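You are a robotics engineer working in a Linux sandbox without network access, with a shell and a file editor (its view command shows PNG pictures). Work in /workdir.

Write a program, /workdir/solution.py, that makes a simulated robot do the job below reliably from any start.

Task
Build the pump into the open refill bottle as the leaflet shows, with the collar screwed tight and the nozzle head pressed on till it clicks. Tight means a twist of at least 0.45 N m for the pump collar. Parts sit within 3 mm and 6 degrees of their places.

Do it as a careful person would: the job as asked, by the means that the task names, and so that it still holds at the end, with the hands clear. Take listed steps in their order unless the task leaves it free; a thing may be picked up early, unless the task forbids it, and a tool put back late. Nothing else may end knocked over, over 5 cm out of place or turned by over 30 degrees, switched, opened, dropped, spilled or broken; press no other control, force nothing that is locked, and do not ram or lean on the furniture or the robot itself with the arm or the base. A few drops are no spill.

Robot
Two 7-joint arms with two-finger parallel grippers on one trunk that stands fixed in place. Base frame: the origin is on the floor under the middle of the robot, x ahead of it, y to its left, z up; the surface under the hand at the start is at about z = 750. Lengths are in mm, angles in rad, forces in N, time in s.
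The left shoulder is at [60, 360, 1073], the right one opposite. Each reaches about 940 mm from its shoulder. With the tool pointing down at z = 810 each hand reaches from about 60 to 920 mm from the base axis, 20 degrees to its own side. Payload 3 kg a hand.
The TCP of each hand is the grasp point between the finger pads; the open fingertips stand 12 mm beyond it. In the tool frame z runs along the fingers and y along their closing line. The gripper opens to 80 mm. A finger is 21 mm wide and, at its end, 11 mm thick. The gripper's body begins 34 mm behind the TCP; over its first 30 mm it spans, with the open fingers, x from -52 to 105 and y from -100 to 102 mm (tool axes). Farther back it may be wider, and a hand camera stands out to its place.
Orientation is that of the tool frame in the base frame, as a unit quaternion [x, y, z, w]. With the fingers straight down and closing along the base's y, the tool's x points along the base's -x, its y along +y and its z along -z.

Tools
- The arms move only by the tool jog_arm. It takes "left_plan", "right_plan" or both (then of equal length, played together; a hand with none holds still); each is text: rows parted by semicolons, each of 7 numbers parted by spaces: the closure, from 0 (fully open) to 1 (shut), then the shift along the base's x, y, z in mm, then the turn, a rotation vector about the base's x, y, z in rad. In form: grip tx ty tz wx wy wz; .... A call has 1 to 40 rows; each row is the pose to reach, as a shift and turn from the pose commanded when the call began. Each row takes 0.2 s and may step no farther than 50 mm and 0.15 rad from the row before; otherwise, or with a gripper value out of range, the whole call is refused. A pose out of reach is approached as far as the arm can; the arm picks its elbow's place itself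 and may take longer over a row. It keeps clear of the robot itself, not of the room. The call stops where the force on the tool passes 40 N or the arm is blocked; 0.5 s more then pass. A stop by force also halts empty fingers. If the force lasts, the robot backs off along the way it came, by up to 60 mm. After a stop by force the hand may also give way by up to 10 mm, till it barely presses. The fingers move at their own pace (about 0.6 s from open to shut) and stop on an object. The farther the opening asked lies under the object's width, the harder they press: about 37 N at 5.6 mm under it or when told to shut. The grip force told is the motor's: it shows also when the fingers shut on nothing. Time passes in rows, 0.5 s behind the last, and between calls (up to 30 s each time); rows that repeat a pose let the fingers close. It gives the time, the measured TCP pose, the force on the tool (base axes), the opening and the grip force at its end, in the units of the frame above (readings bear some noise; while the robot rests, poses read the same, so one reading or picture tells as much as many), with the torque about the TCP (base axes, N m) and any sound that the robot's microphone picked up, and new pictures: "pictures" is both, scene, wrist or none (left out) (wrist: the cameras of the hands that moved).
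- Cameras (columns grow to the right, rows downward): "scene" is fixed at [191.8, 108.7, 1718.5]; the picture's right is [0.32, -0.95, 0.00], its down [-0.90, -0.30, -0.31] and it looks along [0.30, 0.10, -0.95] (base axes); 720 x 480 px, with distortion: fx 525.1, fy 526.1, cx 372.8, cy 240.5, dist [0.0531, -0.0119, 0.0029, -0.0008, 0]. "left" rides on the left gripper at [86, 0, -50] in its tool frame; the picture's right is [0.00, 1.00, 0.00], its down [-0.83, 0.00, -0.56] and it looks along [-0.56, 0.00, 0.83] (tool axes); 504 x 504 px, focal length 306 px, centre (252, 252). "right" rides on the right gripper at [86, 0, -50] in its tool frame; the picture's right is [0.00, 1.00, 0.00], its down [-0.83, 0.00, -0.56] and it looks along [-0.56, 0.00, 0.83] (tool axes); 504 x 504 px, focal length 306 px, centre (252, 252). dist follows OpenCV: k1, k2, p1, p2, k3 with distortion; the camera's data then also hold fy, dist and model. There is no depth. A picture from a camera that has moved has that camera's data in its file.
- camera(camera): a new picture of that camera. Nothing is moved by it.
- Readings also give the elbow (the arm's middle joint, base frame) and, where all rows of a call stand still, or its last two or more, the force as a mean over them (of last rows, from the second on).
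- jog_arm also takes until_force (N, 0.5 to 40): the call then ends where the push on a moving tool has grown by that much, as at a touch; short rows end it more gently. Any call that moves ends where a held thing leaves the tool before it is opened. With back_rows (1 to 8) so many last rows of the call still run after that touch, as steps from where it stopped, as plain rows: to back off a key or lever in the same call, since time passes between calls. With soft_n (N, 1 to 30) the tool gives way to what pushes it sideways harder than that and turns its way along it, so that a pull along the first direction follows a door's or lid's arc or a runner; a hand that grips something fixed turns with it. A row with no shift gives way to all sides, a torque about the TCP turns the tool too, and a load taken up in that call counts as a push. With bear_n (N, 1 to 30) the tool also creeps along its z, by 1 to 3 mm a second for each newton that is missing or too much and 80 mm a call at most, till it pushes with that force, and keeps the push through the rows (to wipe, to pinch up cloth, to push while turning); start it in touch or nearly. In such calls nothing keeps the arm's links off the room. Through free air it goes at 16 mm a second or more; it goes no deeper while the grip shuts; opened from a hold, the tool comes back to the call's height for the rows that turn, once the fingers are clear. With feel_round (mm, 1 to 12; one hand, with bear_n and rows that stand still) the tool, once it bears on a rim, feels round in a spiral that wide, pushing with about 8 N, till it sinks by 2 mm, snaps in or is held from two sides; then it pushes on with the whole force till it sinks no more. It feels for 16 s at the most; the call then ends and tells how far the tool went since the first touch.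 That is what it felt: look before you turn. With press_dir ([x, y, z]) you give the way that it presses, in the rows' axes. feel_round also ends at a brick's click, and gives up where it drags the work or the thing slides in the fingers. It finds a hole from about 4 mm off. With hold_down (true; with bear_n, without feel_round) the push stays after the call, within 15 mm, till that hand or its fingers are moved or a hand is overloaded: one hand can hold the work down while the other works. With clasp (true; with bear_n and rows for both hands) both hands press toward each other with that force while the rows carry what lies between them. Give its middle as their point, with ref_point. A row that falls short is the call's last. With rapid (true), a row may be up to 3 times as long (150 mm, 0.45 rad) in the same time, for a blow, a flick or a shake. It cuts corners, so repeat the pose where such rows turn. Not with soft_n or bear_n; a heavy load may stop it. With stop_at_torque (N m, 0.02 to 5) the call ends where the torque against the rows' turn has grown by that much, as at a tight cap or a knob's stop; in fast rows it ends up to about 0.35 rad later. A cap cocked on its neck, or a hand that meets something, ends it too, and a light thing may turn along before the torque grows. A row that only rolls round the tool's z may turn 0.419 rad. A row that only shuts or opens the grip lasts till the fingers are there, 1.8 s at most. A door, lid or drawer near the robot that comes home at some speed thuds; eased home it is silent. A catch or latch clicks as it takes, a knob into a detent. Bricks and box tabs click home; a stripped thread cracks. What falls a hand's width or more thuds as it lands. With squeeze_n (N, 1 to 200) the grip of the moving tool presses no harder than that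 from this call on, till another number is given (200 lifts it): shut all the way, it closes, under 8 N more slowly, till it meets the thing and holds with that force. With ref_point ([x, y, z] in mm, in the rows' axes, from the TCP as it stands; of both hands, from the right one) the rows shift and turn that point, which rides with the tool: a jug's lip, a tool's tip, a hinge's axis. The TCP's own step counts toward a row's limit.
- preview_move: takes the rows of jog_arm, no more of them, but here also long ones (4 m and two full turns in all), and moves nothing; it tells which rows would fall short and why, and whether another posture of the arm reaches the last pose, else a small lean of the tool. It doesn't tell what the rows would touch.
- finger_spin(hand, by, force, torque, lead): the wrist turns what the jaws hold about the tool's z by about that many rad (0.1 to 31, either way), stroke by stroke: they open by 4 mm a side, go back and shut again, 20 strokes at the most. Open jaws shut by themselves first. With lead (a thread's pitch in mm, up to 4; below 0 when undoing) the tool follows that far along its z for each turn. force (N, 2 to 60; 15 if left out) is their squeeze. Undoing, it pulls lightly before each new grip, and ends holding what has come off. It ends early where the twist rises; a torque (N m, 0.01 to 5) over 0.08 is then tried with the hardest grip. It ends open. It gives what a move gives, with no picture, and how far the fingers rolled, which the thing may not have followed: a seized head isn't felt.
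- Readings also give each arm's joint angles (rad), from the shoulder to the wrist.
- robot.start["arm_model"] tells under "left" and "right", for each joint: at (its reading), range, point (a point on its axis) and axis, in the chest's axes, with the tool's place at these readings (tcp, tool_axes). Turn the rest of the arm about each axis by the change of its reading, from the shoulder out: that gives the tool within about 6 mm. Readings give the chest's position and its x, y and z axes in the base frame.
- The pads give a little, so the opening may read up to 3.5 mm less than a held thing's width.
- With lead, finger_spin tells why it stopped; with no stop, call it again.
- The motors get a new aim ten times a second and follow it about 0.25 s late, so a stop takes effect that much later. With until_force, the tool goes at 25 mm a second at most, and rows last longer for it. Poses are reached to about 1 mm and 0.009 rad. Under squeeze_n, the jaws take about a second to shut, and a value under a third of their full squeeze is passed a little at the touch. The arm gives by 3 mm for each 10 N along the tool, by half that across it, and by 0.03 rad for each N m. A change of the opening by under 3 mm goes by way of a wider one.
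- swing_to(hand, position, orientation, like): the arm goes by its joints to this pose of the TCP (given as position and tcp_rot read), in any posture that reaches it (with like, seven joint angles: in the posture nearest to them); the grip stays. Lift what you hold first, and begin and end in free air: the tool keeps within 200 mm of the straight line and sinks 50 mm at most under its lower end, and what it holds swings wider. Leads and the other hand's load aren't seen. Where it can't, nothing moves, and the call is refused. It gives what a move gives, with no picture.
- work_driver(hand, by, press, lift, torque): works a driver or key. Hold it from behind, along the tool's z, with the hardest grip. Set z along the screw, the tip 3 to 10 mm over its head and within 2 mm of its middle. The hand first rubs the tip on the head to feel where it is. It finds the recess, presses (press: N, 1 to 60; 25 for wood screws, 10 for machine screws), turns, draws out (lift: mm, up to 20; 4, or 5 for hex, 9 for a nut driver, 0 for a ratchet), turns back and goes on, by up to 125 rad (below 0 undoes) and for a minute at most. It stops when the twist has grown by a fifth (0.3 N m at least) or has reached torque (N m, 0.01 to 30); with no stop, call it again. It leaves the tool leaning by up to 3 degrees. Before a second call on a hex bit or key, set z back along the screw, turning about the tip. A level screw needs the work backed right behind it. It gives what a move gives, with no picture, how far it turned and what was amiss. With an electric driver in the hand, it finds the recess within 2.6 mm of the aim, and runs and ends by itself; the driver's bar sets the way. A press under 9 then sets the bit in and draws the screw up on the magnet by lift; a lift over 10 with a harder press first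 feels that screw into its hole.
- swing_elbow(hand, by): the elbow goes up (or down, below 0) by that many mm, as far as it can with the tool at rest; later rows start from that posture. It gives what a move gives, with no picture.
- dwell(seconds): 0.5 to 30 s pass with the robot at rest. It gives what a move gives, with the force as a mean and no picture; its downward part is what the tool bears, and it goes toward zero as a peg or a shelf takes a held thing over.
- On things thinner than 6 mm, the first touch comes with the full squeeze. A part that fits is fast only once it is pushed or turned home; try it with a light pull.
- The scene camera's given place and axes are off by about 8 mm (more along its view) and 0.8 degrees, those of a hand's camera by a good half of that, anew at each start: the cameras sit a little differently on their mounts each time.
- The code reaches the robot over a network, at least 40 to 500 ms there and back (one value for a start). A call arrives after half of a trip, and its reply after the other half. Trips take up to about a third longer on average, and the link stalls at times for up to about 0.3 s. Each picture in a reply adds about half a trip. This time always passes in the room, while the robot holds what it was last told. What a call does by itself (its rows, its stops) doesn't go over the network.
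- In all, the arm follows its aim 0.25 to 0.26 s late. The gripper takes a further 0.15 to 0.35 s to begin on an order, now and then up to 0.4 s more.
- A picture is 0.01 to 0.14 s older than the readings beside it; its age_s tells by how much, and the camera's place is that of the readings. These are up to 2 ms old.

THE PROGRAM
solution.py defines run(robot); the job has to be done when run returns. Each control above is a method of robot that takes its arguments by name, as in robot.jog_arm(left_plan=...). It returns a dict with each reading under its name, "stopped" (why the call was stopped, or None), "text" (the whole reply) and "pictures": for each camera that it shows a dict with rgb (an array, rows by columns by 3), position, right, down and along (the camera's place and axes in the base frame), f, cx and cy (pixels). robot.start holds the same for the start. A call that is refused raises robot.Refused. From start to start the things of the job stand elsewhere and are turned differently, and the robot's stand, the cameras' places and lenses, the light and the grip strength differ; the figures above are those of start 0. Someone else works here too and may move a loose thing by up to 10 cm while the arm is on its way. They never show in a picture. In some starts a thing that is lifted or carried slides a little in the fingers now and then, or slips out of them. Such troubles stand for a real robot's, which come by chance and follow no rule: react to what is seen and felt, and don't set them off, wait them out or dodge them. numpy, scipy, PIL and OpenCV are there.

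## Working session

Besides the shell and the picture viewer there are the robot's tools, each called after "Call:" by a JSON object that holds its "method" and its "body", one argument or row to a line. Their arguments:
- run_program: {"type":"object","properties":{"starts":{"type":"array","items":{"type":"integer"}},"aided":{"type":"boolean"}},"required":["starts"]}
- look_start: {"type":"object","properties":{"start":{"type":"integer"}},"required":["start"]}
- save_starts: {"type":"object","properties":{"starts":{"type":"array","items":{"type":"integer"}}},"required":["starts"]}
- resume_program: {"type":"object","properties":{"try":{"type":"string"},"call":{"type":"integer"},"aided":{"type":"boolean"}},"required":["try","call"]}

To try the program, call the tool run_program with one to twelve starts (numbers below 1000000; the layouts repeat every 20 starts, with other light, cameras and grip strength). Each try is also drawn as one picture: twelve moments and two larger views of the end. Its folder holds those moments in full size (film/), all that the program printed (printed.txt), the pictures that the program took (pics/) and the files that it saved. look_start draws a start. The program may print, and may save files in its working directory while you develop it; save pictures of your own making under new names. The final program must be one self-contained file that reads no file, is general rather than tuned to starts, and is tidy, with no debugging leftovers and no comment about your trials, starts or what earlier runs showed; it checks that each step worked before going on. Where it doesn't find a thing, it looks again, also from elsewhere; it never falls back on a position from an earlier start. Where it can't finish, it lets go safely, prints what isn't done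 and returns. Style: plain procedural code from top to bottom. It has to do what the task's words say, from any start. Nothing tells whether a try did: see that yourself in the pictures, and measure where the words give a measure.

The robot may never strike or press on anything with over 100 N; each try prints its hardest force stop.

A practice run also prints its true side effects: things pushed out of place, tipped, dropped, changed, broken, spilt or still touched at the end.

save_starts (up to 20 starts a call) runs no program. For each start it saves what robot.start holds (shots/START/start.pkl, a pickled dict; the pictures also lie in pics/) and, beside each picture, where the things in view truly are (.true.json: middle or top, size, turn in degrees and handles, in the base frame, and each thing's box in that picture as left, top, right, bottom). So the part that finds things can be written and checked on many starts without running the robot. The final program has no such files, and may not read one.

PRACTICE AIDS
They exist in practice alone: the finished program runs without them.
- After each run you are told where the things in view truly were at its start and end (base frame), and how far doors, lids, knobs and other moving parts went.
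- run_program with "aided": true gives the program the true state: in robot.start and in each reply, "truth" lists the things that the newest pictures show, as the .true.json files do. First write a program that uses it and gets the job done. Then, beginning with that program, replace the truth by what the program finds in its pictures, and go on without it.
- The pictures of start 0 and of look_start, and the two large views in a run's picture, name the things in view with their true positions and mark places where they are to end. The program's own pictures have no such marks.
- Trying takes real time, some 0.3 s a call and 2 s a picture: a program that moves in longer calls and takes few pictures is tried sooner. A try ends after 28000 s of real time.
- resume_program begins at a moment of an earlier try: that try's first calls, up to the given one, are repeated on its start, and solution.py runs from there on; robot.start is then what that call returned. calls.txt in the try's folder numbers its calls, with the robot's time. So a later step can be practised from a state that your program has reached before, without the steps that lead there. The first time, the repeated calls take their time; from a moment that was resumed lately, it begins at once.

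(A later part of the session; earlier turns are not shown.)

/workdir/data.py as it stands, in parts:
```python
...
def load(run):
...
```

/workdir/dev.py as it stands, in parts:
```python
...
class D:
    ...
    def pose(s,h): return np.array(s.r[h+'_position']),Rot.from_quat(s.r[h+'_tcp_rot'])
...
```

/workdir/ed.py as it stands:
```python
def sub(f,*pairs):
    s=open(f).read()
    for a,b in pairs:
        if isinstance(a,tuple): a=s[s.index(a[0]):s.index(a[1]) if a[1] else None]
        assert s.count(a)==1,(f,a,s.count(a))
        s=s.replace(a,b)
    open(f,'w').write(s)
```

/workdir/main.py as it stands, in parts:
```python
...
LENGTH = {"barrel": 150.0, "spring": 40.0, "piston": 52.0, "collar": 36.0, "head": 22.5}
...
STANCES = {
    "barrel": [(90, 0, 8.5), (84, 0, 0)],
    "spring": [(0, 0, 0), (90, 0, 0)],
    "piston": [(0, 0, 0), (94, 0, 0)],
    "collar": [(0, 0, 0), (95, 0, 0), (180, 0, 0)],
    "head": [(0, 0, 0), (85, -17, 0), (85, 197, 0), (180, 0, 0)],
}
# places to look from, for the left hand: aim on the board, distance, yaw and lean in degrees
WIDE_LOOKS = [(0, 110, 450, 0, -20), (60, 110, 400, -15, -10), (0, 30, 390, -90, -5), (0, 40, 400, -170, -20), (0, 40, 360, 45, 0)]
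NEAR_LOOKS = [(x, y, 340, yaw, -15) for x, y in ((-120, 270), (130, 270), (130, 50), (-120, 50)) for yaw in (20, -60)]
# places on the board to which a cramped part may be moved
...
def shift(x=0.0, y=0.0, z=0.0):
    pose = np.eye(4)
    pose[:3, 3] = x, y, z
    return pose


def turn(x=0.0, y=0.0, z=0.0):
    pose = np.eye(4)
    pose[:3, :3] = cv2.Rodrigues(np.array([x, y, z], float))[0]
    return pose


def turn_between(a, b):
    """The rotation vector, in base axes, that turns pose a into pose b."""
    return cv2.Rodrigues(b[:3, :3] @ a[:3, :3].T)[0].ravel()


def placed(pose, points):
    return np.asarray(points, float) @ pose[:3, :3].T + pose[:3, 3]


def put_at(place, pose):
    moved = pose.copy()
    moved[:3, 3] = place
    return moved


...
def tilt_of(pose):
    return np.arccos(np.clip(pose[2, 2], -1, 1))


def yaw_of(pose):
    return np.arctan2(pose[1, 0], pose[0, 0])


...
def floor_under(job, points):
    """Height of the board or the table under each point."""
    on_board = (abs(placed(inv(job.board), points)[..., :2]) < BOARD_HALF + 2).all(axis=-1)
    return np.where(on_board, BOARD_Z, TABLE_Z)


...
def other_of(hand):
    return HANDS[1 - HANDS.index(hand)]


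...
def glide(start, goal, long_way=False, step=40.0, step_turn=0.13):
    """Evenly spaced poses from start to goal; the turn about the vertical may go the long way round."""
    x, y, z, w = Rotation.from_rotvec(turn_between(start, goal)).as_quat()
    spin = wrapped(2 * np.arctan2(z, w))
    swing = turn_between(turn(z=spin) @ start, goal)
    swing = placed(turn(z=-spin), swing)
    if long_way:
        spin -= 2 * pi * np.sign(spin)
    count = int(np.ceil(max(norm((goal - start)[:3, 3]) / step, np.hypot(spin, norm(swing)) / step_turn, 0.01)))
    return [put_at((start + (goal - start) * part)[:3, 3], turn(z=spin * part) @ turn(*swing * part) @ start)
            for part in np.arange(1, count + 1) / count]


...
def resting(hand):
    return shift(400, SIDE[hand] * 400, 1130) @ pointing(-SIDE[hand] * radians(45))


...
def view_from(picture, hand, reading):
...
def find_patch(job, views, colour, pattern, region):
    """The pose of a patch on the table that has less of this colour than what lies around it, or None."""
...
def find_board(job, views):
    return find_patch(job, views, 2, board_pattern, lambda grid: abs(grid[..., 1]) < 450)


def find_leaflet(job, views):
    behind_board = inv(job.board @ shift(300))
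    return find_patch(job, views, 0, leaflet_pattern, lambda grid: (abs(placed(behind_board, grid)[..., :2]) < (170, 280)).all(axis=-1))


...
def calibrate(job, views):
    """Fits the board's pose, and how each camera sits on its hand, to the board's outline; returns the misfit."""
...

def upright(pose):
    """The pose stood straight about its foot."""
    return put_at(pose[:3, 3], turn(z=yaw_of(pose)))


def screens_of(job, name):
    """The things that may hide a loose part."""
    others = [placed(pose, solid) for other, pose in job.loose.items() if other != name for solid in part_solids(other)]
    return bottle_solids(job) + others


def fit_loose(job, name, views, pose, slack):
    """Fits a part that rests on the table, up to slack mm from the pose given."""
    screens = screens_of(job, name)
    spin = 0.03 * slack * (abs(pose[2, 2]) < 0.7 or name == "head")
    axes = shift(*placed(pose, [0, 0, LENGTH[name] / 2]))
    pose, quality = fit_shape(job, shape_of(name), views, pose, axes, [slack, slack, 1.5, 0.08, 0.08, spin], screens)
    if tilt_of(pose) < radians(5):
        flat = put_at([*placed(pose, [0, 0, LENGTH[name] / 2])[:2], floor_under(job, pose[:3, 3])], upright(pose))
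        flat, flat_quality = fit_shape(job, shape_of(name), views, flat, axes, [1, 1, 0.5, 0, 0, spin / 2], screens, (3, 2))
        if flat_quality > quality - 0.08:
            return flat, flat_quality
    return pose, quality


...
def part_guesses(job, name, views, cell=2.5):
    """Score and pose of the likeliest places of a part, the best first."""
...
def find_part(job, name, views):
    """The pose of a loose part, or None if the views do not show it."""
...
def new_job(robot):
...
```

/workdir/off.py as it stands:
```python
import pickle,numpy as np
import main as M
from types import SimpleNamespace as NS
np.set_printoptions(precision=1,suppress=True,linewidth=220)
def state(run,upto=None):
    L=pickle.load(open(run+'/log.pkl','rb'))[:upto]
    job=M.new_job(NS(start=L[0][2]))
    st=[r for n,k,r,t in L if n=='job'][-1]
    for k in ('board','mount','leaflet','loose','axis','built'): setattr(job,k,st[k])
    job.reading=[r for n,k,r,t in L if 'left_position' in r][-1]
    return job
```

```bash
cd /workdir; for s in 136 137 130; do echo == $s; sed -n '/INJECT/,$p' runs/025_start$s/dev.txt | grep -E "INJECT|find_part|^ *take|set_down |turn_spout|press_home|preview|Error|approach|heard: [^s]|finger_spin|seen_in_bottle (collar|head): \[" | grep -vE "find_part.* t0\.0 .*TRUE.* t0 |> |: True" | sed 's/ bottle \[.*//' | cut -c1-125; done
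```

```text
== 136
      INJECT drop False collar low at [340.4 -28.9 867.7]
  find_part collar: [413.3  12.5 781.6] t106.8 y-90    TRUE [396.0, 13.0, 776.0] t112 y-74.0 z742.0
  approach collar: left, [379.8  12.3 774.4] t143.2 y0, 52.70, [2] 
seen_in_bottle collar: [493.5 -72.2 887.5] t1.2 y28    TRUE [493.0, -71.0, 906.0] t0 y-24.0 z888.0
      # 279 finger_spin stopped: the twist at the wrist rose to the torque asked for
seen_in_bottle collar: [493.1 -71.9 881.5] t2.2 y28    TRUE [493.0, -70.0, 900.0] t0 y146.0 z882.0
  approach head: right, [ 561.7 -266.7  778.4] t180.0 y-74, 53.50, [2] 
      INJECT drop False head low at [ 561.3 -266.3  855.7]
  find_part head: [ 561.7 -252.8  768.6] t82.7 y-31    TRUE [566.0, -268.0, 764.0] t83 y-31.0 z736.0
  approach head: right, [ 560.8 -254.5  771.7] t172.7 y-117, 48.60, [2] 
seen_in_bottle head: [493.1 -71.  940.5] t0.8 y135    TRUE [483.0, -61.0, 952.0] t1 y135.0 z940.0
turn_spout : None 
seen_in_bottle head: [492.6 -70.9 939.7] t1.1 y-135    TRUE [483.0, -81.0, 952.0] t1 y-135.0 z940.0
turn_spout : None 
seen_in_bottle head: [492.9 -71.8 940.3] t1.3 y-91    TRUE [492.0, -85.0, 952.0] t1 y-92.0 z940.0
== 137
      INJECT drop False collar low at [ 504.4 -208.1  861.9]
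  find_part collar: [ 487.5 -263.3  782.8] t172.0 y-0    TRUE [488.0, -263.0, 768.0] t180 y-168.0 z750.0
  approach collar: right, [ 487.6 -263.   784.7] t132.0 y-105, 66.00, [2] 
set_down collar: False 
  find_part collar: [ 485.9 -262.7  783.3] t173.7 y-0    TRUE [486.0, -262.0, 768.0] t180 y-167.0 z750.0
  approach collar: right, [ 485.9 -262.5  785.2] t134.2 y-72, 66.00, [2] 
set_down collar: False 
  find_part collar: [ 485.2 -263.7  782.7] t171.5 y-0    TRUE [485.0, -263.0, 768.0] t180 y-168.0 z750.0
  approach collar: right, [ 485.2 -263.4  784.7] t133.1 y-140, 66.00, [2] 
set_down collar: False 
  find_part collar: [ 486.5 -265.1  782.6] t172.5 y-0    TRUE [487.0, -264.0, 768.0] t180 y-168.0 z750.0
  approach collar: right, [ 486.6 -264.9  784.4] t131.9 y142, 66.00, [2] 
  find_part collar: [ 583.3 -184.5  781.9] t109.9 y148    TRUE [592.0, -170.0, 776.0] t112 y-51.0 z742.0
  approach collar: right, [ 584.3 -182.9  781.3] t160.1 y-122, 66.00, [2] 
  approach collar: right, [ 585.6 -183.5  773.6] t157.4 y-121, 52.70, [2] 
take collar: False jog:[80.1] jog:[80.1] jog:[80.1] cam:[] jog:[80.1] cam:[]
  find_part collar: [ 596.2 -153.1  781.7] t105.4 y-30    TRUE [587.0, -167.0, 776.0] t112 y131.0 z742.0
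  approach collar: right, [ 579.9 -180.4  772.9] t164.6 y-121, 52.70, [2] 
seen_in_bottle collar: [593.8 -22.5 893.8] t5.3 y164    TRUE [594.0, -24.0, 912.0] t6 y30.0 z892.0
      # 582 finger_spin stopped: the twist at the wrist rose to the torque asked for
seen_in_bottle collar: [592.9 -22.4 881.5] t1.7 y163    TRUE [593.0, -21.0, 900.0] t0 y-51.0 z882.0
      # 600 finger_spin stopped: the twist at the wrist rose to the torque asked for
seen_in_bottle collar: [592.6 -23.2 881.8] t3.2 y163    TRUE [592.0, -21.0, 900.0] t0 y-50.0 z882.0
  approach head: right, [ 675.2 -222.5  778.6] t180.0 y150, 53.50, [2] 
      INJECT drop False head low at [ 675.  -222.1  866.8]
  find_part head: [ 660.6 -133.9  767.6] t81.1 y-146    TRUE [655.0, -150.0, 766.0] t83 y-145.0 z741.0
  approach head: right, [ 661.6 -135.5  772. ] t171.1 y-58, 48.60, [2] 
seen_in_bottle head: [592.5 -21.2 940.8] t0.7 y-93    TRUE [591.0, -35.0, 952.0] t1 y-93.0 z940.0
== 130
      INJECT drop False collar low at [ 463.4 -124.4  872.4]
  find_part collar: [ 382.4 -201.3  776.9] t111.2 y85    TRUE [399.0, -203.0, 770.0] t112 y-124.0 z737.0
  approach collar: right, [ 413.  -204.   773.5] t158.8 y175, 52.70, [2] 
seen_in_bottle collar: [493.5  29.  888.9] t1.4 y-107    TRUE [493.0, 29.0, 906.0] t0 y132.0 z888.0
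      # 274 finger_spin stopped: the twist at the wrist rose to the torque asked for
seen_in_bottle collar: [493.2  29.8 882. ] t0.2 y-107    TRUE [493.0, 30.0, 900.0] t0 y-57.0 z882.0
  approach head: right, [ 637.1 -121.1  772.8] t180.0 y131, 53.50, [2] 
      INJECT drop False head low at [ 637.6 -122.3  847.6]
  find_part head: [636.1 -50.6 763. ] t83.1 y-6    TRUE [651.0, -41.0, 760.0] t83 y-6.0 z735.0
  approach head: left, [636.3 -48.6 771.7] t173.1 y82, 48.60, [2] 
seen_in_bottle head: [493.7  29.8 940.7] t2.0 y-94    TRUE [492.0, 15.0, 952.0] t1 y-93.0 z940.0
```

```bash
cd /workdir; grep -n -A14 "> screw_on" runs/025_start137/dev.txt | sed 's/ bottle \[.*//' | cut -c1-150 | head -16; grep -n -A3 "> set_down" runs/025_start137/dev.txt | cut -c1-200 | head -24
```

```text
157:> screw_on  #574 1004s
158-      # 582 finger_spin stopped: the twist at the wrist rose to the torque asked for
159-screw_on : True 
160-> seen_in_bottle collar #585 1093s
161-seen_in_bottle collar: None    TRUE [593.0, -21.0, 900.0] t0 y-51.0 z882.0
162-finish collar: False axis [594.4 -24. ]
163-> seen_in_bottle collar #586 1093s
164-seen_in_bottle collar: [592.9 -22.4 881.5] t1.7 y163    TRUE [593.0, -21.0, 900.0] t0 y-51.0 z882.0
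165:> screw_on  #595 1114s
166-      # 600 finger_spin stopped: the twist at the wrist rose to the torque asked for
167-screw_on : True 
168-> seen_in_bottle collar #603 1139s
169-seen_in_bottle collar: [592.6 -23.2 881.8] t3.2 y163    TRUE [592.0, -21.0, 900.0] t0 y-50.0 z882.0
170-finish collar: True axis [592.2 -22.2]
171-> take head #610 1148s
172-  approach head: right, [ 675.2 -222.5  778.6] t180.0 y150, 53.50, [2] 
75:> set_down collar #246 425s
76-set_down collar: False 
77:> set_down collar #246 425s
78-set_down collar: True 
79-> survey collar #251 432s
80-  calibrate : 0.09 
--
88:> set_down collar #302 525s
89-set_down collar: False 
90:> set_down collar #302 525s
91-set_down collar: True 
92-> survey collar #307 532s
93-  calibrate : 0.11 
--
101:> set_down collar #362 632s
102-set_down collar: False 
103:> set_down collar #362 632s
104-set_down collar: True 
105-> survey collar #367 640s
106-  calibrate : 0.10 
--
114:> set_down collar #419 734s
115-      # 421 jog_arm stopped in row 11 (right hand): the force on the tool changed by as much as was asked; the
116-set_down collar: True 
```

```bash
cd /workdir; python - <<'E'
from ed import sub
sub('src/10_head.py',('"collar": [(0, 0, 0), (95, 0, 0), (180, 0, 0)]','"collar": [(0, 0, 0), (112, 0, 0), (180, 0, 0)]'),
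 ('(85, -17, 0), (85, 197, 0)','(83, -17, 0), (83, 197, 0)'))
sub('src/45_parts.py',
 (('def upright(pose):','def screens_of'),''),
 ('''    if tilt_of(pose) < radians(5):
        flat = put_at([*placed(pose, [0, 0, LENGTH[name] / 2])[:2], floor_under(job, pose[:3, 3])], upright(pose))
''','''    if not radians(5) < tilt_of(pose) < radians(168):
        middle = [*placed(pose, [0, 0, LENGTH[name] / 2])[:2], floor_under(job, pose[:3, 3]) + LENGTH[name] / 2]
        flat = shift(*middle) @ turn(z=yaw_of(pose)) @ turn(x=pi * (pose[2, 2] < 0)) @ shift(z=-LENGTH[name] / 2)
'''))
E
python build.py; cat > lint.py <<'E'
import ast,re
s=open('main.py').read(); t=ast.parse(s)
used={n.id for n in ast.walk(t) if isinstance(n,ast.Name) and isinstance(n.ctx,ast.Load)}
defs=[n.name for n in t.body if isinstance(n,(ast.FunctionDef,ast.ClassDef))]+[x.id for n in t.body if isinstance(n,ast.Assign) for x in n.targets if isinstance(x,ast.Name)]+[a.asname or a.name for n in t.body if isinstance(n,(ast.Import,ast.ImportFrom)) for a in n.names]
print('unused',[d for d in defs if d not in used])
import builtins
for f in t.body:
    if isinstance(f,ast.FunctionDef):
        st={n.id for n in ast.walk(f) if isinstance(n,ast.Name) and isinstance(n.ctx,ast.Store)}|{a.arg for n in ast.walk(f) if isinstance(n,ast.arguments) for a in n.args+([n.kwarg] if n.kwarg else [])}|{n.name for n in ast.walk(f) if isinstance(n,(ast.FunctionDef,ast.ExceptHandler))}
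        ld={n.id for n in ast.walk(f) if isinstance(n,ast.Name) and isinstance(n.ctx,ast.Load)}
        u=st-ld-{'_',f.name}; und=ld-st-set(defs)-set(dir(builtins))
        if u or und: print(f.name,'unused',u,'undefined',und)
print('lines',s.count('\n'),'long',[(i+1,len(l)) for i,l in enumerate(s.split('\n')) if len(l)>130])
E
python lint.py; cat build.py
```

```text
unused []
glide unused {'x', 'y'} undefined set()
lines 1449 long [(72, 131), (601, 136)]
import glob
open('/workdir/main.py','w').write(''.join(open(f).read() for f in sorted(glob.glob('/workdir/src/*.py'))).rstrip()+'\n')
```

```bash
cd /workdir; sed -n '72p;601p' main.py; python - <<'E'
from ed import sub
sub('src/20_geometry.py',('    x, y, z, w = Rotation.from_rotvec(turn_between(start, goal)).as_quat()\n','    *_, z, w = Rotation.from_rotvec(turn_between(start, goal)).as_quat()\n'))
sub('src/10_head.py',('WIDE_LOOKS = [(0, 110, 450, 0, -20), (60, 110, 400, -15, -10), (0, 30, 390, -90, -5), (0, 40, 400, -170, -20), (0, 40, 360, 45, 0)]',
'WIDE_LOOKS = [(0, 110, 450, 0, -20), (60, 110, 400, -15, -10), (0, 30, 390, -90, -5),\n              (0, 40, 400, -170, -20), (0, 40, 360, 45, 0)]'))
sub('src/40_vision.py',('''    behind_board = inv(job.board @ shift(300))
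    return find_patch(job, views, 0, leaflet_pattern, lambda grid: (abs(placed(behind_board, grid)[..., :2]) < (170, 280)).all(axis=-1))''',
'''    behind_board = inv(job.board @ shift(300))
    return find_patch(job, views, 0, leaflet_pattern,
                      lambda grid: (abs(placed(behind_board, grid)[..., :2]) < (170, 280)).all(axis=-1))'''))
E
python build.py; python lint.py; cp main.py solution.py
```

```text
WIDE_LOOKS = [(0, 110, 450, 0, -20), (60, 110, 400, -15, -10), (0, 30, 390, -90, -5), (0, 40, 400, -170, -20), (0, 40, 360, 45, 0)]
    return find_patch(job, views, 0, leaflet_pattern, lambda grid: (abs(placed(behind_board, grid)[..., :2]) < (170, 280)).all(axis=-1))
unused []
lines 1451 long []
```

Call:
{"method": "run_program", "body": {
  "starts": [200,201,202,203,204,205,206,207,208,209]
}}

```text
start 200: the program ran to its end; ended at 500 s after 250 calls; force stops 0; side effects: none; picture: runs/026_start200/film.png
truly, at the start (base frame, mm): pump barrel middle [490.0, 254.0, 782.0], turned -90.0 degrees; pump spring middle [502.0, 324.0, 776.0], turned -167.0 degrees; pump piston middle [425.0, 205.0, 782.0], turned -93.0 degrees; pump collar middle [448.0, -39.0, 774.0], turned -171.0 degrees; nozzle head middle [374.0, 156.0, 767.0], turned 67.0 degrees; pump leaflet middle [809.0, 145.0, 883.0], turned -101.0 degrees; refill bottle middle [493.0, 129.0, 826.0], turned -90.0 degrees; long peg middle [593.0, -335.0, 795.0], turned -90.0 degrees
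truly, at the end (base frame, mm): pump piston middle [493.0, 128.0, 926.0], turned -173.0 degrees; pump collar middle [493.0, 128.0, 900.0], turned -1.0 degrees; nozzle head middle [492.0, 114.0, 952.0], turned -92.0 degrees; bottle brush middle [478.0, -395.0, 812.0], turned -90.0 degrees; washed cap middle [411.0, -395.0, 767.0], turned -90.0 degrees; washed cap middle [411.0, -455.0, 767.0], turned -90.0 degrees; washed cap middle [411.0, -335.0, 767.0], turned -90.0 degrees; short peg middle [518.0, -440.0, 780.0], turned -90.0 degrees; short peg middle [518.0, -350.0, 780.0], turned -90.0 degrees; long peg middle [593.0, -395.0, 795.0], turned -90.0 degrees; peg board middle [503.0, -395.0, 764.0], turned -90.0 degrees; long peg middle [593.0, -455.0, 795.0], turned -90.0 degrees; long peg middle [593.0, -335.0, 795.0], turned -90.0 degrees; refill bottle middle [493.0, 128.0, 826.0], turned -92.0 degrees; lens box middle [408.0, 635.0, 759.0], turned -86.0 degrees
truly, parts that move: brown mailer right inner wall turns from 90 (shut) to 0 (open) degrees: -0 at the start, -0 to -0 on the way, -0 at the end

start 201: the program ran to its end; ended at 574 s after 245 calls; force stops 0; side effects: none; picture: runs/026_start201/film.png
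truly, at the start (base frame, mm): pump barrel middle [590.0, 204.0, 782.0], turned -90.0 degrees; pump spring middle [732.0, -78.0, 770.0], turned 63.0 degrees; pump piston middle [440.0, -159.0, 776.0], turned 115.0 degrees; pump collar middle [511.0, 123.0, 774.0], turned -126.0 degrees; nozzle head middle [473.0, -41.0, 767.0], turned -144.0 degrees; refill bottle middle [593.0, 79.0, 826.0], turned -90.0 degrees; bottle brush middle [578.0, -445.0, 812.0], turned -90.0 degrees; wipes box middle [613.0, 580.0, 758.0], turned -95.0 degrees; long peg middle [693.0, -385.0, 795.0], turned -90.0 degrees; lens box middle [508.0, 585.0, 759.0], turned -86.0 degrees; short peg middle [618.0, -400.0, 780.0], turned -90.0 degrees; washed cap middle [511.0, -385.0, 767.0], turned -90.0 degrees; pump board middle [583.0, 79.0, 766.0], turned -90.0 degrees; long peg middle [693.0, -445.0, 795.0], turned -90.0 degrees
truly, at the end (base frame, mm): pump piston middle [593.0, 80.0, 926.0], turned 34.0 degrees; pump collar middle [593.0, 80.0, 900.0], turned -106.0 degrees; nozzle head middle [593.0, 66.0, 951.0], turned -89.0 degrees; bottle brush middle [578.0, -445.0, 812.0], turned -90.0 degrees; washed cap middle [511.0, -385.0, 767.0], turned -90.0 degrees; washed cap middle [511.0, -445.0, 767.0], turned -90.0 degrees; washed cap middle [511.0, -505.0, 767.0], turned -90.0 degrees; short peg middle [618.0, -400.0, 780.0], turned -90.0 degrees; short peg middle [618.0, -490.0, 780.0], turned -90.0 degrees; lens box middle [508.0, 585.0, 759.0], turned -86.0 degrees; peg board middle [603.0, -445.0, 764.0], turned -90.0 degrees; long peg middle [693.0, -385.0, 795.0], turned -90.0 degrees

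start 202: the program ran to its end; ended at 672 s after 292 calls; force stops 0; side effects: none; picture: runs/026_start202/film.png
truly, at the start (base frame, mm): pump barrel middle [490.0, 104.0, 782.0], turned -90.0 degrees; pump spring middle [632.0, -88.0, 770.0], turned 125.0 degrees; pump piston middle [321.0, -80.0, 757.0], turned -93.0 degrees; pump collar middle [419.0, -24.0, 774.0], turned 37.0 degrees; nozzle head middle [527.0, -210.0, 767.0], turned -63.0 degrees; refill bottle middle [493.0, -21.0, 826.0], turned -90.0 degrees; pump leaflet middle [836.0, 44.0, 883.0], turned -99.0 degrees; pump board middle [483.0, -21.0, 766.0], turned -90.0 degrees; washed cap middle [411.0, -485.0, 767.0], turned -90.0 degrees; long peg middle [593.0, -485.0, 795.0], turned -90.0 degrees; short peg middle [518.0, -500.0, 780.0], turned -90.0 degrees; washed cap middle [411.0, -545.0, 767.0], turned -90.0 degrees
truly, at the end (base frame, mm): pump piston middle [494.0, -21.0, 926.0], turned -153.0 degrees; pump collar middle [494.0, -21.0, 900.0], turned 7.0 degrees; nozzle head middle [493.0, -35.0, 951.0], turned -92.0 degrees; bottle brush middle [478.0, -545.0, 812.0], turned -90.0 degrees; washed cap middle [411.0, -485.0, 767.0], turned -90.0 degrees; lens box middle [408.0, 485.0, 759.0], turned -86.0 degrees; short peg middle [518.0, -500.0, 780.0], turned -90.0 degrees; washed cap middle [411.0, -545.0, 767.0], turned -90.0 degrees; wipes box middle [513.0, 480.0, 758.0], turned -95.0 degrees; long peg middle [593.0, -485.0, 795.0], turned -90.0 degrees; washed cap middle [411.0, -605.0, 767.0], turned -90.0 degrees; peg board middle [503.0, -545.0, 764.0], turned -90.0 degrees; long peg middle [593.0, -545.0, 795.0], turned -90.0 degrees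; short peg middle [518.0, -590.0, 780.0], turned -90.0 degrees; brown mailer right inner wall middle [446.0, 604.0, 751.0], turned to -0.0 degrees (shut 90.0, open 0.0); long peg middle [593.0, -605.0, 795.0], turned -90.0 degrees
truly, parts that move: brown mailer right inner wall turns from 90 (shut) to 0 (open) degrees: -0 at the start, -0 to -0 on the way, -0 at the end; brown mailer right wall top turns from 90 (shut) to 0 (open) degrees: -0 at the start, -0 to -0 on the way, -0 at the end

start 203: the program ran to its end; ended at 520 s after 243 calls; force stops 0; side effects: none; picture: runs/026_start203/film.png
truly, at the start (base frame, mm): pump barrel middle [640.0, 254.0, 782.0], turned -90.0 degrees; pump spring middle [583.0, -93.0, 770.0], turned 15.0 degrees; pump piston middle [514.0, -119.0, 776.0], turned -167.0 degrees; pump collar middle [453.0, 10.0, 768.0], turned 37.0 degrees; nozzle head middle [788.0, -13.0, 761.0], turned -12.0 degrees; refill bottle middle [643.0, 129.0, 826.0], turned -90.0 degrees; bottle brush middle [628.0, -395.0, 812.0], turned -90.0 degrees; long peg middle [743.0, -335.0, 795.0], turned -90.0 degrees; short peg middle [668.0, -350.0, 780.0], turned -90.0 degrees; pump board middle [633.0, 129.0, 766.0], turned -90.0 degrees; washed cap middle [561.0, -335.0, 767.0], turned -90.0 degrees; long peg middle [743.0, -395.0, 795.0], turned -90.0 degrees; washed cap middle [561.0, -395.0, 767.0], turned -90.0 degrees
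truly, at the end (base frame, mm): pump piston middle [643.0, 128.0, 926.0], turned 171.0 degrees; pump collar middle [643.0, 128.0, 900.0], turned -124.0 degrees; nozzle head middle [642.0, 114.0, 952.0], turned -91.0 degrees; bottle brush middle [628.0, -395.0, 812.0], turned -90.0 degrees; washed cap middle [561.0, -395.0, 767.0], turned -90.0 degrees; washed cap middle [561.0, -455.0, 767.0], turned -90.0 degrees; washed cap middle [561.0, -335.0, 767.0], turned -90.0 degrees; short peg middle [668.0, -440.0, 780.0], turned -90.0 degrees; short peg middle [668.0, -350.0, 780.0], turned -90.0 degrees

start 204: the program ran to its end; ended at 568 s after 271 calls; force stops 0; side effects: none; picture: runs/026_start204/film.png
truly, at the start (base frame, mm): pump barrel middle [640.0, 204.0, 782.0], turned -90.0 degrees; pump spring middle [580.0, 259.0, 776.0], turned 145.0 degrees; pump piston middle [586.0, 115.0, 782.0], turned -35.0 degrees; pump collar middle [741.0, 67.0, 774.0], turned 143.0 degrees; nozzle head middle [511.0, 158.0, 767.0], turned 127.0 degrees; refill bottle middle [643.0, 79.0, 826.0], turned -90.0 degrees; pump board middle [633.0, 79.0, 766.0], turned -90.0 degrees; washed cap middle [561.0, -385.0, 767.0], turned -90.0 degrees; lens box middle [558.0, 585.0, 759.0], turned -86.0 degrees; wipes box middle [663.0, 580.0, 758.0], turned -95.0 degrees; short peg middle [668.0, -400.0, 780.0], turned -90.0 degrees; long peg middle [743.0, -385.0, 795.0], turned -90.0 degrees
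truly, at the end (base frame, mm): pump piston middle [644.0, 79.0, 926.0], turned 6.0 degrees; pump collar middle [643.0, 79.0, 900.0], turned -32.0 degrees; nozzle head middle [643.0, 65.0, 952.0], turned -92.0 degrees; bottle brush middle [628.0, -445.0, 812.0], turned -90.0 degrees; washed cap middle [561.0, -385.0, 767.0], turned -90.0 degrees; washed cap middle [561.0, -445.0, 767.0], turned -90.0 degrees; washed cap middle [561.0, -505.0, 767.0], turned -90.0 degrees; lens box middle [558.0, 585.0, 759.0], turned -86.0 degrees; short peg middle [668.0, -400.0, 780.0], turned -90.0 degrees

start 205: the program ran to its end; ended at 606 s after 310 calls; force stops 0; side effects: none; picture: runs/026_start205/film.png
truly, at the start (base frame, mm): pump barrel middle [590.0, 204.0, 782.0], turned -90.0 degrees; pump spring middle [677.0, -150.0, 770.0], turned 68.0 degrees; pump piston middle [596.0, 161.0, 782.0], turned -175.0 degrees; pump collar middle [735.0, -155.0, 768.0], turned -173.0 degrees; nozzle head middle [581.0, -103.0, 767.0], turned -179.0 degrees; refill bottle middle [593.0, 79.0, 826.0], turned -90.0 degrees; pump board middle [583.0, 79.0, 766.0], turned -90.0 degrees; bottle brush middle [578.0, -445.0, 812.0], turned -90.0 degrees; pump leaflet middle [853.0, 203.0, 883.0], turned -84.0 degrees; washed cap middle [511.0, -385.0, 767.0], turned -90.0 degrees; short peg middle [618.0, -400.0, 780.0], turned -90.0 degrees; long peg middle [693.0, -385.0, 795.0], turned -90.0 degrees; washed cap middle [511.0, -445.0, 767.0], turned -90.0 degrees; long peg middle [693.0, -445.0, 795.0], turned -90.0 degrees; peg board middle [603.0, -445.0, 764.0], turned -90.0 degrees; short peg middle [618.0, -490.0, 780.0], turned -90.0 degrees
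truly, at the end (base frame, mm): pump piston middle [593.0, 79.0, 926.0], turned -129.0 degrees; pump collar middle [593.0, 79.0, 900.0], turned 1.0 degrees; nozzle head middle [592.0, 65.0, 951.0], turned -91.0 degrees; bottle brush middle [578.0, -445.0, 812.0], turned -90.0 degrees; washed cap middle [511.0, -385.0, 767.0], turned -90.0 degrees; washed cap middle [511.0, -445.0, 767.0], turned -90.0 degrees; washed cap middle [511.0, -505.0, 767.0], turned -90.0 degrees; short peg middle [618.0, -400.0, 780.0], turned -90.0 degrees; short peg middle [618.0, -490.0, 780.0], turned -90.0 degrees; lens box middle [508.0, 585.0, 759.0], turned -86.0 degrees; peg board middle [603.0, -445.0, 764.0], turned -90.0 degrees; long peg middle [693.0, -385.0, 795.0], turned -90.0 degrees

start 206: the program ran to its end; ended at 505 s after 262 calls; force stops 0; side effects: none; picture: runs/026_start206/film.png
truly, at the start (base frame, mm): pump barrel middle [490.0, 104.0, 782.0], turned -90.0 degrees; pump spring middle [541.0, 150.0, 776.0], turned -30.0 degrees; pump piston middle [645.0, -35.0, 757.0], turned -89.0 degrees; pump collar middle [474.0, -164.0, 774.0], turned 86.0 degrees; nozzle head middle [384.0, -222.0, 767.0], turned -126.0 degrees; refill bottle middle [493.0, -21.0, 826.0], turned -90.0 degrees; pump leaflet middle [824.0, 66.0, 883.0], turned -101.0 degrees; bottle brush middle [478.0, -545.0, 812.0], turned -90.0 degrees; wipes box middle [513.0, 480.0, 758.0], turned -95.0 degrees; long peg middle [593.0, -485.0, 795.0], turned -90.0 degrees; washed cap middle [411.0, -485.0, 767.0], turned -90.0 degrees; short peg middle [518.0, -500.0, 780.0], turned -90.0 degrees
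truly, at the end (base frame, mm): pump piston middle [494.0, -21.0, 926.0], turned -29.0 degrees; pump collar middle [494.0, -21.0, 900.0], turned -134.0 degrees; nozzle head middle [494.0, -36.0, 951.0], turned -91.0 degrees; bottle brush middle [478.0, -545.0, 812.0], turned -90.0 degrees; washed cap middle [411.0, -485.0, 767.0], turned -90.0 degrees; lens box middle [408.0, 485.0, 759.0], turned -86.0 degrees; short peg middle [518.0, -500.0, 780.0], turned -90.0 degrees; washed cap middle [411.0, -545.0, 767.0], turned -90.0 degrees; wipes box middle [513.0, 480.0, 758.0], turned -95.0 degrees; long peg middle [593.0, -485.0, 795.0], turned -90.0 degrees; washed cap middle [411.0, -605.0, 767.0], turned -90.0 degrees; long peg middle [593.0, -545.0, 795.0], turned -90.0 degrees; peg board middle [503.0, -545.0, 764.0], turned -90.0 degrees; short peg middle [518.0, -590.0, 780.0], turned -90.0 degrees; brown mailer right inner wall middle [446.0, 604.0, 751.0], turned to -0.0 degrees (shut 90.0, open 0.0); long peg middle [593.0, -605.0, 795.0], turned -90.0 degrees
truly, parts that move: brown mailer right inner wall turns from 90 (shut) to 0 (open) degrees: -0 at the start, -0 to -0 on the way, -0 at the end; brown mailer right wall top turns from 90 (shut) to 0 (open) degrees: -0 at the start, -0 to -0 on the way, -0 at the end

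start 207: the program ran to its end; ended at 296 s after 150 calls; force stops 0; side effects: none; picture: runs/026_start207/film.png
truly, at the start (base frame, mm): pump barrel middle [490.0, 204.0, 782.0], turned -90.0 degrees; pump spring middle [393.0, 101.0, 776.0], turned -176.0 degrees; pump piston middle [510.0, 251.0, 782.0], turned -60.0 degrees; pump collar middle [419.0, 344.0, 768.0], turned -116.0 degrees; nozzle head middle [456.0, -92.0, 767.0], turned 85.0 degrees; refill bottle middle [493.0, 79.0, 826.0], turned -90.0 degrees; pump leaflet middle [854.0, 145.0, 883.0], turned -85.0 degrees; pump board middle [483.0, 79.0, 766.0], turned -90.0 degrees; wipes box middle [513.0, 580.0, 758.0], turned -95.0 degrees; lens box middle [408.0, 585.0, 759.0], turned -86.0 degrees; long peg middle [593.0, -385.0, 795.0], turned -90.0 degrees
truly, at the end (base frame, mm): pump barrel middle [488.0, 211.0, 774.0], turned -81.0 degrees; pump spring middle [393.0, 101.0, 776.0], turned -176.0 degrees; pump piston middle [510.0, 251.0, 782.0], turned -61.0 degrees; pump collar middle [419.0, 344.0, 768.0], turned -116.0 degrees; nozzle head middle [456.0, -92.0, 767.0], turned 85.0 degrees; bottle brush middle [478.0, -445.0, 812.0], turned -90.0 degrees; washed cap middle [411.0, -385.0, 767.0], turned -90.0 degrees; washed cap middle [411.0, -445.0, 767.0], turned -90.0 degrees; short peg middle [518.0, -400.0, 780.0], turned -90.0 degrees; washed cap middle [411.0, -505.0, 767.0], turned -90.0 degrees; short peg middle [518.0, -490.0, 780.0], turned -90.0 degrees; long peg middle [593.0, -385.0, 795.0], turned -90.0 degrees; long peg middle [593.0, -445.0, 795.0], turned -90.0 degrees; peg board middle [503.0, -445.0, 764.0], turned -90.0 degrees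; long peg middle [593.0, -505.0, 795.0], turned -90.0 degrees; lens box middle [408.0, 585.0, 759.0], turned -86.0 degrees
Not done: barrel, spring, piston, collar, head; the barrel is nowhere to be seen

start 208: the program ran to its end; ended at 625 s after 306 calls; force stops 0; side effects: none; picture: runs/026_start208/film.png
truly, at the start (base frame, mm): pump barrel middle [590.0, 154.0, 782.0], turned -90.0 degrees; pump spring middle [604.0, -150.0, 776.0], turned -36.0 degrees; pump piston middle [467.0, -38.0, 782.0], turned 8.0 degrees; pump collar middle [626.0, -228.0, 768.0], turned 51.0 degrees; nozzle head middle [725.0, -77.0, 761.0], turned -113.0 degrees; refill bottle middle [593.0, 29.0, 826.0], turned -90.0 degrees; pump board middle [583.0, 29.0, 766.0], turned -90.0 degrees; pump leaflet middle [910.0, 163.0, 883.0], turned -98.0 degrees; bottle brush middle [578.0, -495.0, 812.0], turned -90.0 degrees; washed cap middle [511.0, -435.0, 767.0], turned -90.0 degrees; long peg middle [693.0, -435.0, 795.0], turned -90.0 degrees; short peg middle [618.0, -450.0, 780.0], turned -90.0 degrees
truly, at the end (base frame, mm): pump piston middle [593.0, 30.0, 926.0], turned -37.0 degrees; pump collar middle [592.0, 30.0, 900.0], turned -143.0 degrees; nozzle head middle [592.0, 16.0, 952.0], turned -91.0 degrees; bottle brush middle [578.0, -495.0, 812.0], turned -90.0 degrees; washed cap middle [511.0, -435.0, 767.0], turned -90.0 degrees; washed cap middle [511.0, -495.0, 767.0], turned -90.0 degrees; washed cap middle [511.0, -555.0, 767.0], turned -90.0 degrees; short peg middle [618.0, -450.0, 780.0], turned -90.0 degrees; short peg middle [618.0, -540.0, 780.0], turned -90.0 degrees; peg board middle [603.0, -495.0, 764.0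], turned -90.0 degrees; wipes box middle [613.0, 530.0, 758.0], turned -95.0 degrees

start 209: the program ran to its end; ended at 557 s after 249 calls; force stops 0; side effects: none; picture: runs/026_start209/film.png
truly, at the start (base frame, mm): pump barrel middle [490.0, 104.0, 782.0], turned -90.0 degrees; pump spring middle [409.0, 203.0, 770.0], turned 89.0 degrees; pump piston middle [543.0, -259.0, 776.0], turned 109.0 degrees; pump collar middle [351.0, -215.0, 771.0], turned 17.0 degrees; nozzle head middle [458.0, -120.0, 767.0], turned 51.0 degrees; refill bottle middle [493.0, -21.0, 826.0], turned -90.0 degrees; pump leaflet middle [782.0, 47.0, 883.0], turned -85.0 degrees; pump board middle [483.0, -21.0, 766.0], turned -90.0 degrees; bottle brush middle [478.0, -545.0, 812.0], turned -90.0 degrees; long peg middle [593.0, -485.0, 795.0], turned -90.0 degrees; short peg middle [518.0, -500.0, 780.0], turned -90.0 degrees; washed cap middle [411.0, -485.0, 767.0], turned -90.0 degrees; long peg middle [593.0, -545.0, 795.0], turned -90.0 degrees; washed cap middle [411.0, -545.0, 767.0], turned -90.0 degrees; peg board middle [503.0, -545.0, 764.0], turned -90.0 degrees; short peg middle [518.0, -590.0, 780.0], turned -90.0 degrees
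truly, at the end (base frame, mm): pump piston middle [494.0, -21.0, 926.0], turned 106.0 degrees; pump collar middle [494.0, -21.0, 900.0], turned 109.0 degrees; nozzle head middle [493.0, -35.0, 951.0], turned -92.0 degrees; bottle brush middle [478.0, -545.0, 812.0], turned -90.0 degrees; washed cap middle [411.0, -485.0, 767.0], turned -90.0 degrees; lens box middle [408.0, 485.0, 759.0], turned -86.0 degrees; short peg middle [518.0, -500.0, 780.0], turned -90.0 degrees; washed cap middle [411.0, -545.0, 767.0], turned -90.0 degrees; wipes box middle [513.0, 480.0, 758.0], turned -95.0 degrees; long peg middle [593.0, -485.0, 795.0], turned -90.0 degrees; washed cap middle [411.0, -605.0, 767.0], turned -90.0 degrees; long peg middle [593.0, -545.0, 795.0], turned -90.0 degrees; peg board middle [503.0, -545.0, 764.0], turned -90.0 degrees; short peg middle [518.0, -590.0, 780.0], turned -90.0 degrees; brown mailer right inner wall middle [446.0, 604.0, 751.0], turned to -0.0 degrees (shut 90.0, open 0.0); long peg middle [593.0, -605.0, 795.0], turned -90.0 degrees
truly, parts that move: brown mailer right inner wall turns from 90 (shut) to 0 (open) degrees: -0 at the start, -0 to -0 on the way, -0 at the end; brown mailer right wall top turns from 90 (shut) to 0 (open) degrees: -0 at the start, -0 to -0 on the way, -0 at the end
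```

```bash
cd /workdir; ls runs/026_start207/pics | grep png | tr '\n' ' '; sed -n 36,70p runs/026_start207/calls.txt | tr '\n' ';'; cat runs/026_start207/pics/$(ls runs/026_start207/pics | grep json | sed -n 20p) | head -c 900
```

```text
000_left.png 000_right.png 000_scene.png 006_left.png 009_left.png 013_left.png 016_left.png 020_left.png 025_left.png 031_right.png 035_right.png 038_right.png 042_right.png 047_right.png 054_left.png 057_left.png 078_left.png 081_left.png 085_left.png 088_left.png 093_left.png 099_right.png 102_right.png 105_right.png 109_right.png 114_right.png 120_left.png 124_left.png 127_left.png 130_left.png 134_left.png 137_left.png 140_left.png 143_left.png 150_right.png 153_right.png 157_right.png 160_right.png 163_right.png 167_right.png 170_right.png 173_right.png 36 46.2 s preview_move;37 51.3 s jog_arm;38 53.8 s jog_arm;39 53.9 s camera;40 84.1 s preview_move;41 87.9 s jog_arm;42 88.4 s preview_move;43 93.2 s jog_arm;44 93.4 s camera;45 93.6 s preview_move;46 95.1 s jog_arm;47 95.2 s camera;48 96.5 s jog_arm;49 99.3 s jog_arm;50 100.3 s jog_arm;51 101.4 s jog_arm;52 102.4 s jog_arm;53 103.4 s jog_arm;54 105.5 s jog_arm;55 107.1 s jog_arm;56 107.3 s preview_move;57 108.6 s jog_arm;58 111.5 s jog_arm;59 113.3 s jog_arm;60 114.6 s jog_arm;61 115.2 s preview_move;62 120.4 s jog_arm;63 121.8 s jog_arm;64 122.0 s camera;65 122.2 s preview_move;66 123.8 s jog_arm;67 124.0 s camera;68 124.4 s preview_move;69 127.6 s jog_arm;70 127.7 s camera;{"position": [579.8, 136.4, 1138.3], "right": [0.1758, -0.9844, 0.0011], "down": [-0.954, -0.1701, 0.2469], "along": [-0.2429, -0.0444, -0.9691], "f": 305.5, "cx": 252.0, "cy": 252.0, "age_s": 0.023}
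```

View /workdir/runs/026_start207/film.png

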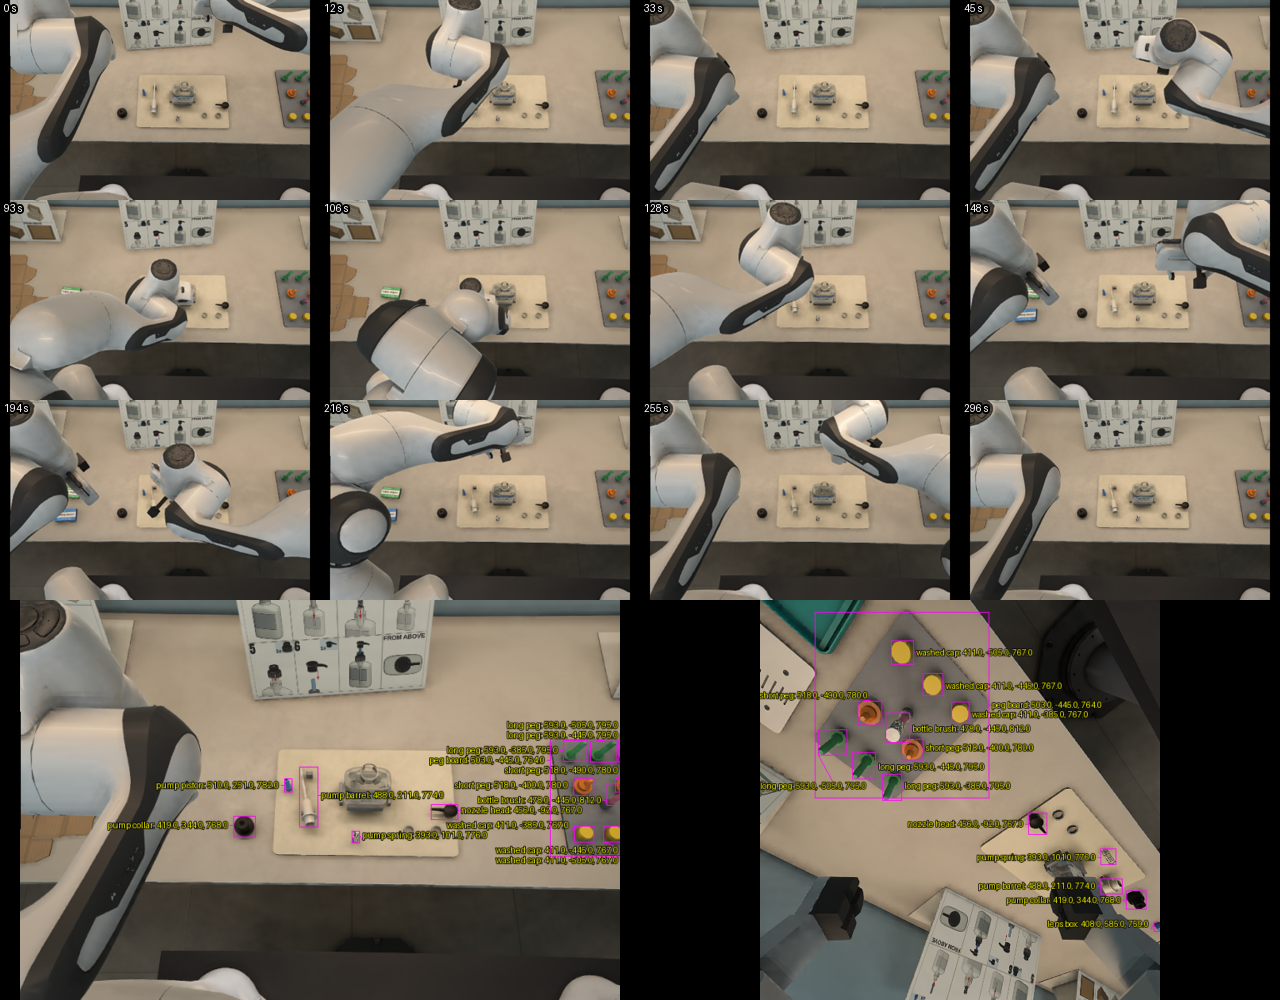

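```bash
cd /workdir; python - <<'E'
import cv2,numpy as np
ims=[cv2.imread(f'runs/026_start207/pics/{n}.png') for n in ('085_left','093_left','130_left','140_left')]
cv2.imwrite('pics/m.png',np.hstack([cv2.resize(i[100:440,60:400],None,fx=1.1,fy=1.1) for i in ims]))
E
```

```text
(no output)
```

View /workdir/pics/m.png

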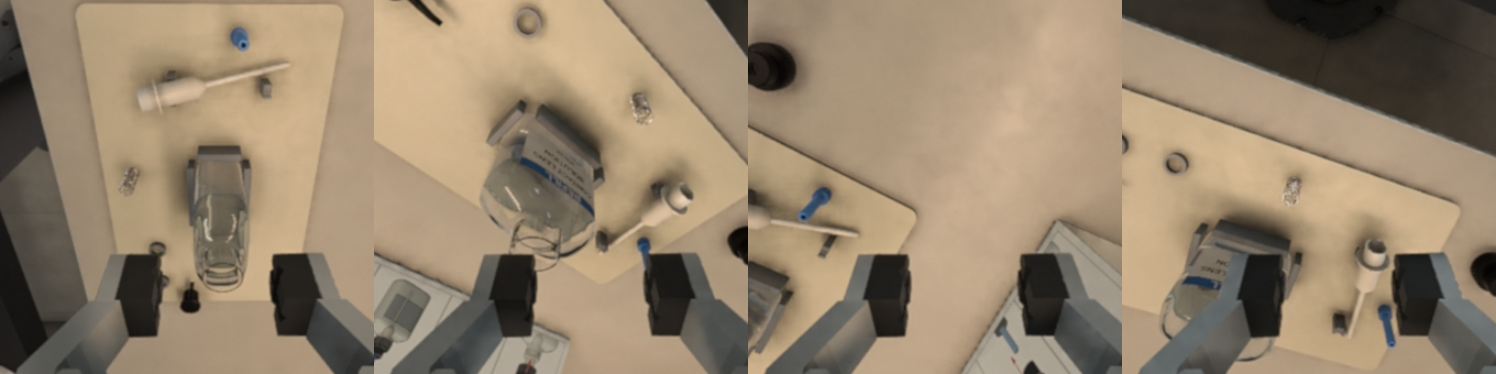

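```bash
cd /workdir; cat > pv.py <<'E'
"""views from a run's pics folder"""
from off import *
import json,glob,cv2,re
def views_of(run,lo,hi):
    V=[]
    for f in sorted(glob.glob(run+'/pics/*.png')):
        n,h=re.search(r'(\d+)_(\w+)\.png',f).groups()
        if lo<=int(n)<=hi and h!='scene':
            p=json.load(open(f[:-3]+'json')); p['rgb']=cv2.imread(f)[...,::-1]
            lens=M.shift(*p['position']); lens[:3,:3]=np.c_[p['right'],p['down'],p['along']]; o=M.other_of(h)
            r={h+'_position':(lens@M.inv(M.LENS))[:3,3],'left_grip_width':80,'right_grip_width':80,o+'_position':M.resting(o)[:3,3],o+'_tcp_rot':M.Rotation.from_matrix(M.resting(o)[:3,:3]).as_quat()}
            V.append(M.view_from(p,h,r))
    return V
def job_of(layout,V):
    job=M.new_job(NS(start=pickle.load(open(f'shots/{layout}/start.pkl','rb'))))
    job.board=M.find_board(job,V); job.leaflet=job.board@M.shift(160); print('cal',M.calibrate(job,V)); job.leaflet=M.find_leaflet(job,V); job.axis=M.placed(job.board,[10,0,0])[:2]
    return job
def show(p,name): return 'None' if p is None else f'mid {M.placed(p,[0,0,M.LENGTH[name]/2])} tilt {np.degrees(M.tilt_of(p)):.1f} dir {np.degrees(np.arctan2(p[1,2],p[0,2])):.1f}'
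E
mkdir -p keep; cp -r runs/026_start207/pics keep/207pics; mkdir -p keep/207; mv keep/207pics keep/207/pics
cat > t5.py <<'E'
from pv import *
import time
V=views_of('keep/207',78,114); job=job_of(7,V)
for n in ('collar','head','piston'): job.loose[n]=M.find_part(job,n,V)
def test():
    t=time.time(); G=M.part_guesses(job,'barrel',V)
    for s,g in G[:4]:
        p,q=M.fit_loose(job,'barrel',V,g,3); print(round(s,2),show(g,'barrel'),'->',show(p,'barrel'),round(q,2))
    print(show(M.find_part(job,'barrel',V),'barrel'),time.time()-t)
test()
M.STANCES['barrel']=[(90,0,8.5),(84,0,0),(78,0,0),(72,0,0),(84,0,8),(96,0,0),(102,0,0)]
test()
E
OMP_NUM_THREADS=1 python t5.py
```

```text
cal 0.11381650863751998
0.35 mid [752.1 176.5 776. ] tilt 90.0 dir -90.0 -> mid [753.  175.4 773.9] tilt 96.5 dir -78.0 0.45
0.35 mid [746.2 173.2 776. ] tilt 90.0 dir -80.0 -> mid [747.  170.3 774.3] tilt 88.0 dir -84.3 0.41
0.35 mid [760.6  79.9 776. ] tilt 90.0 dir 100.0 -> mid [759.3  82.3 772.6] tilt 85.6 dir 91.8 0.47
0.34 mid [754.6  79.2 776. ] tilt 90.0 dir 90.0 -> mid [758.5  80.8 773.6] tilt 90.2 dir 88.5 0.46
None 30.200833082199097
0.37 mid [760.4  80.9 768.5] tilt 78.0 dir 100.0 -> mid [761.3  81.6 767.8] tilt 79.8 dir 99.7 0.49
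0.37 mid [760.6  77.7 769.4] tilt 84.0 dir 100.0 -> mid [763.9  79.7 766.7] tilt 84.4 dir 94.5 0.5
0.35 mid [752.1 176.5 776. ] tilt 90.0 dir -90.0 -> mid [753.  175.4 773.9] tilt 96.5 dir -78.0 0.45
0.35 mid [752.1 175.4 768.5] tilt 78.0 dir -90.0 -> mid [753.9 171.6 765.2] tilt 78.9 dir -91.2 0.51
None 24.183935165405273
```

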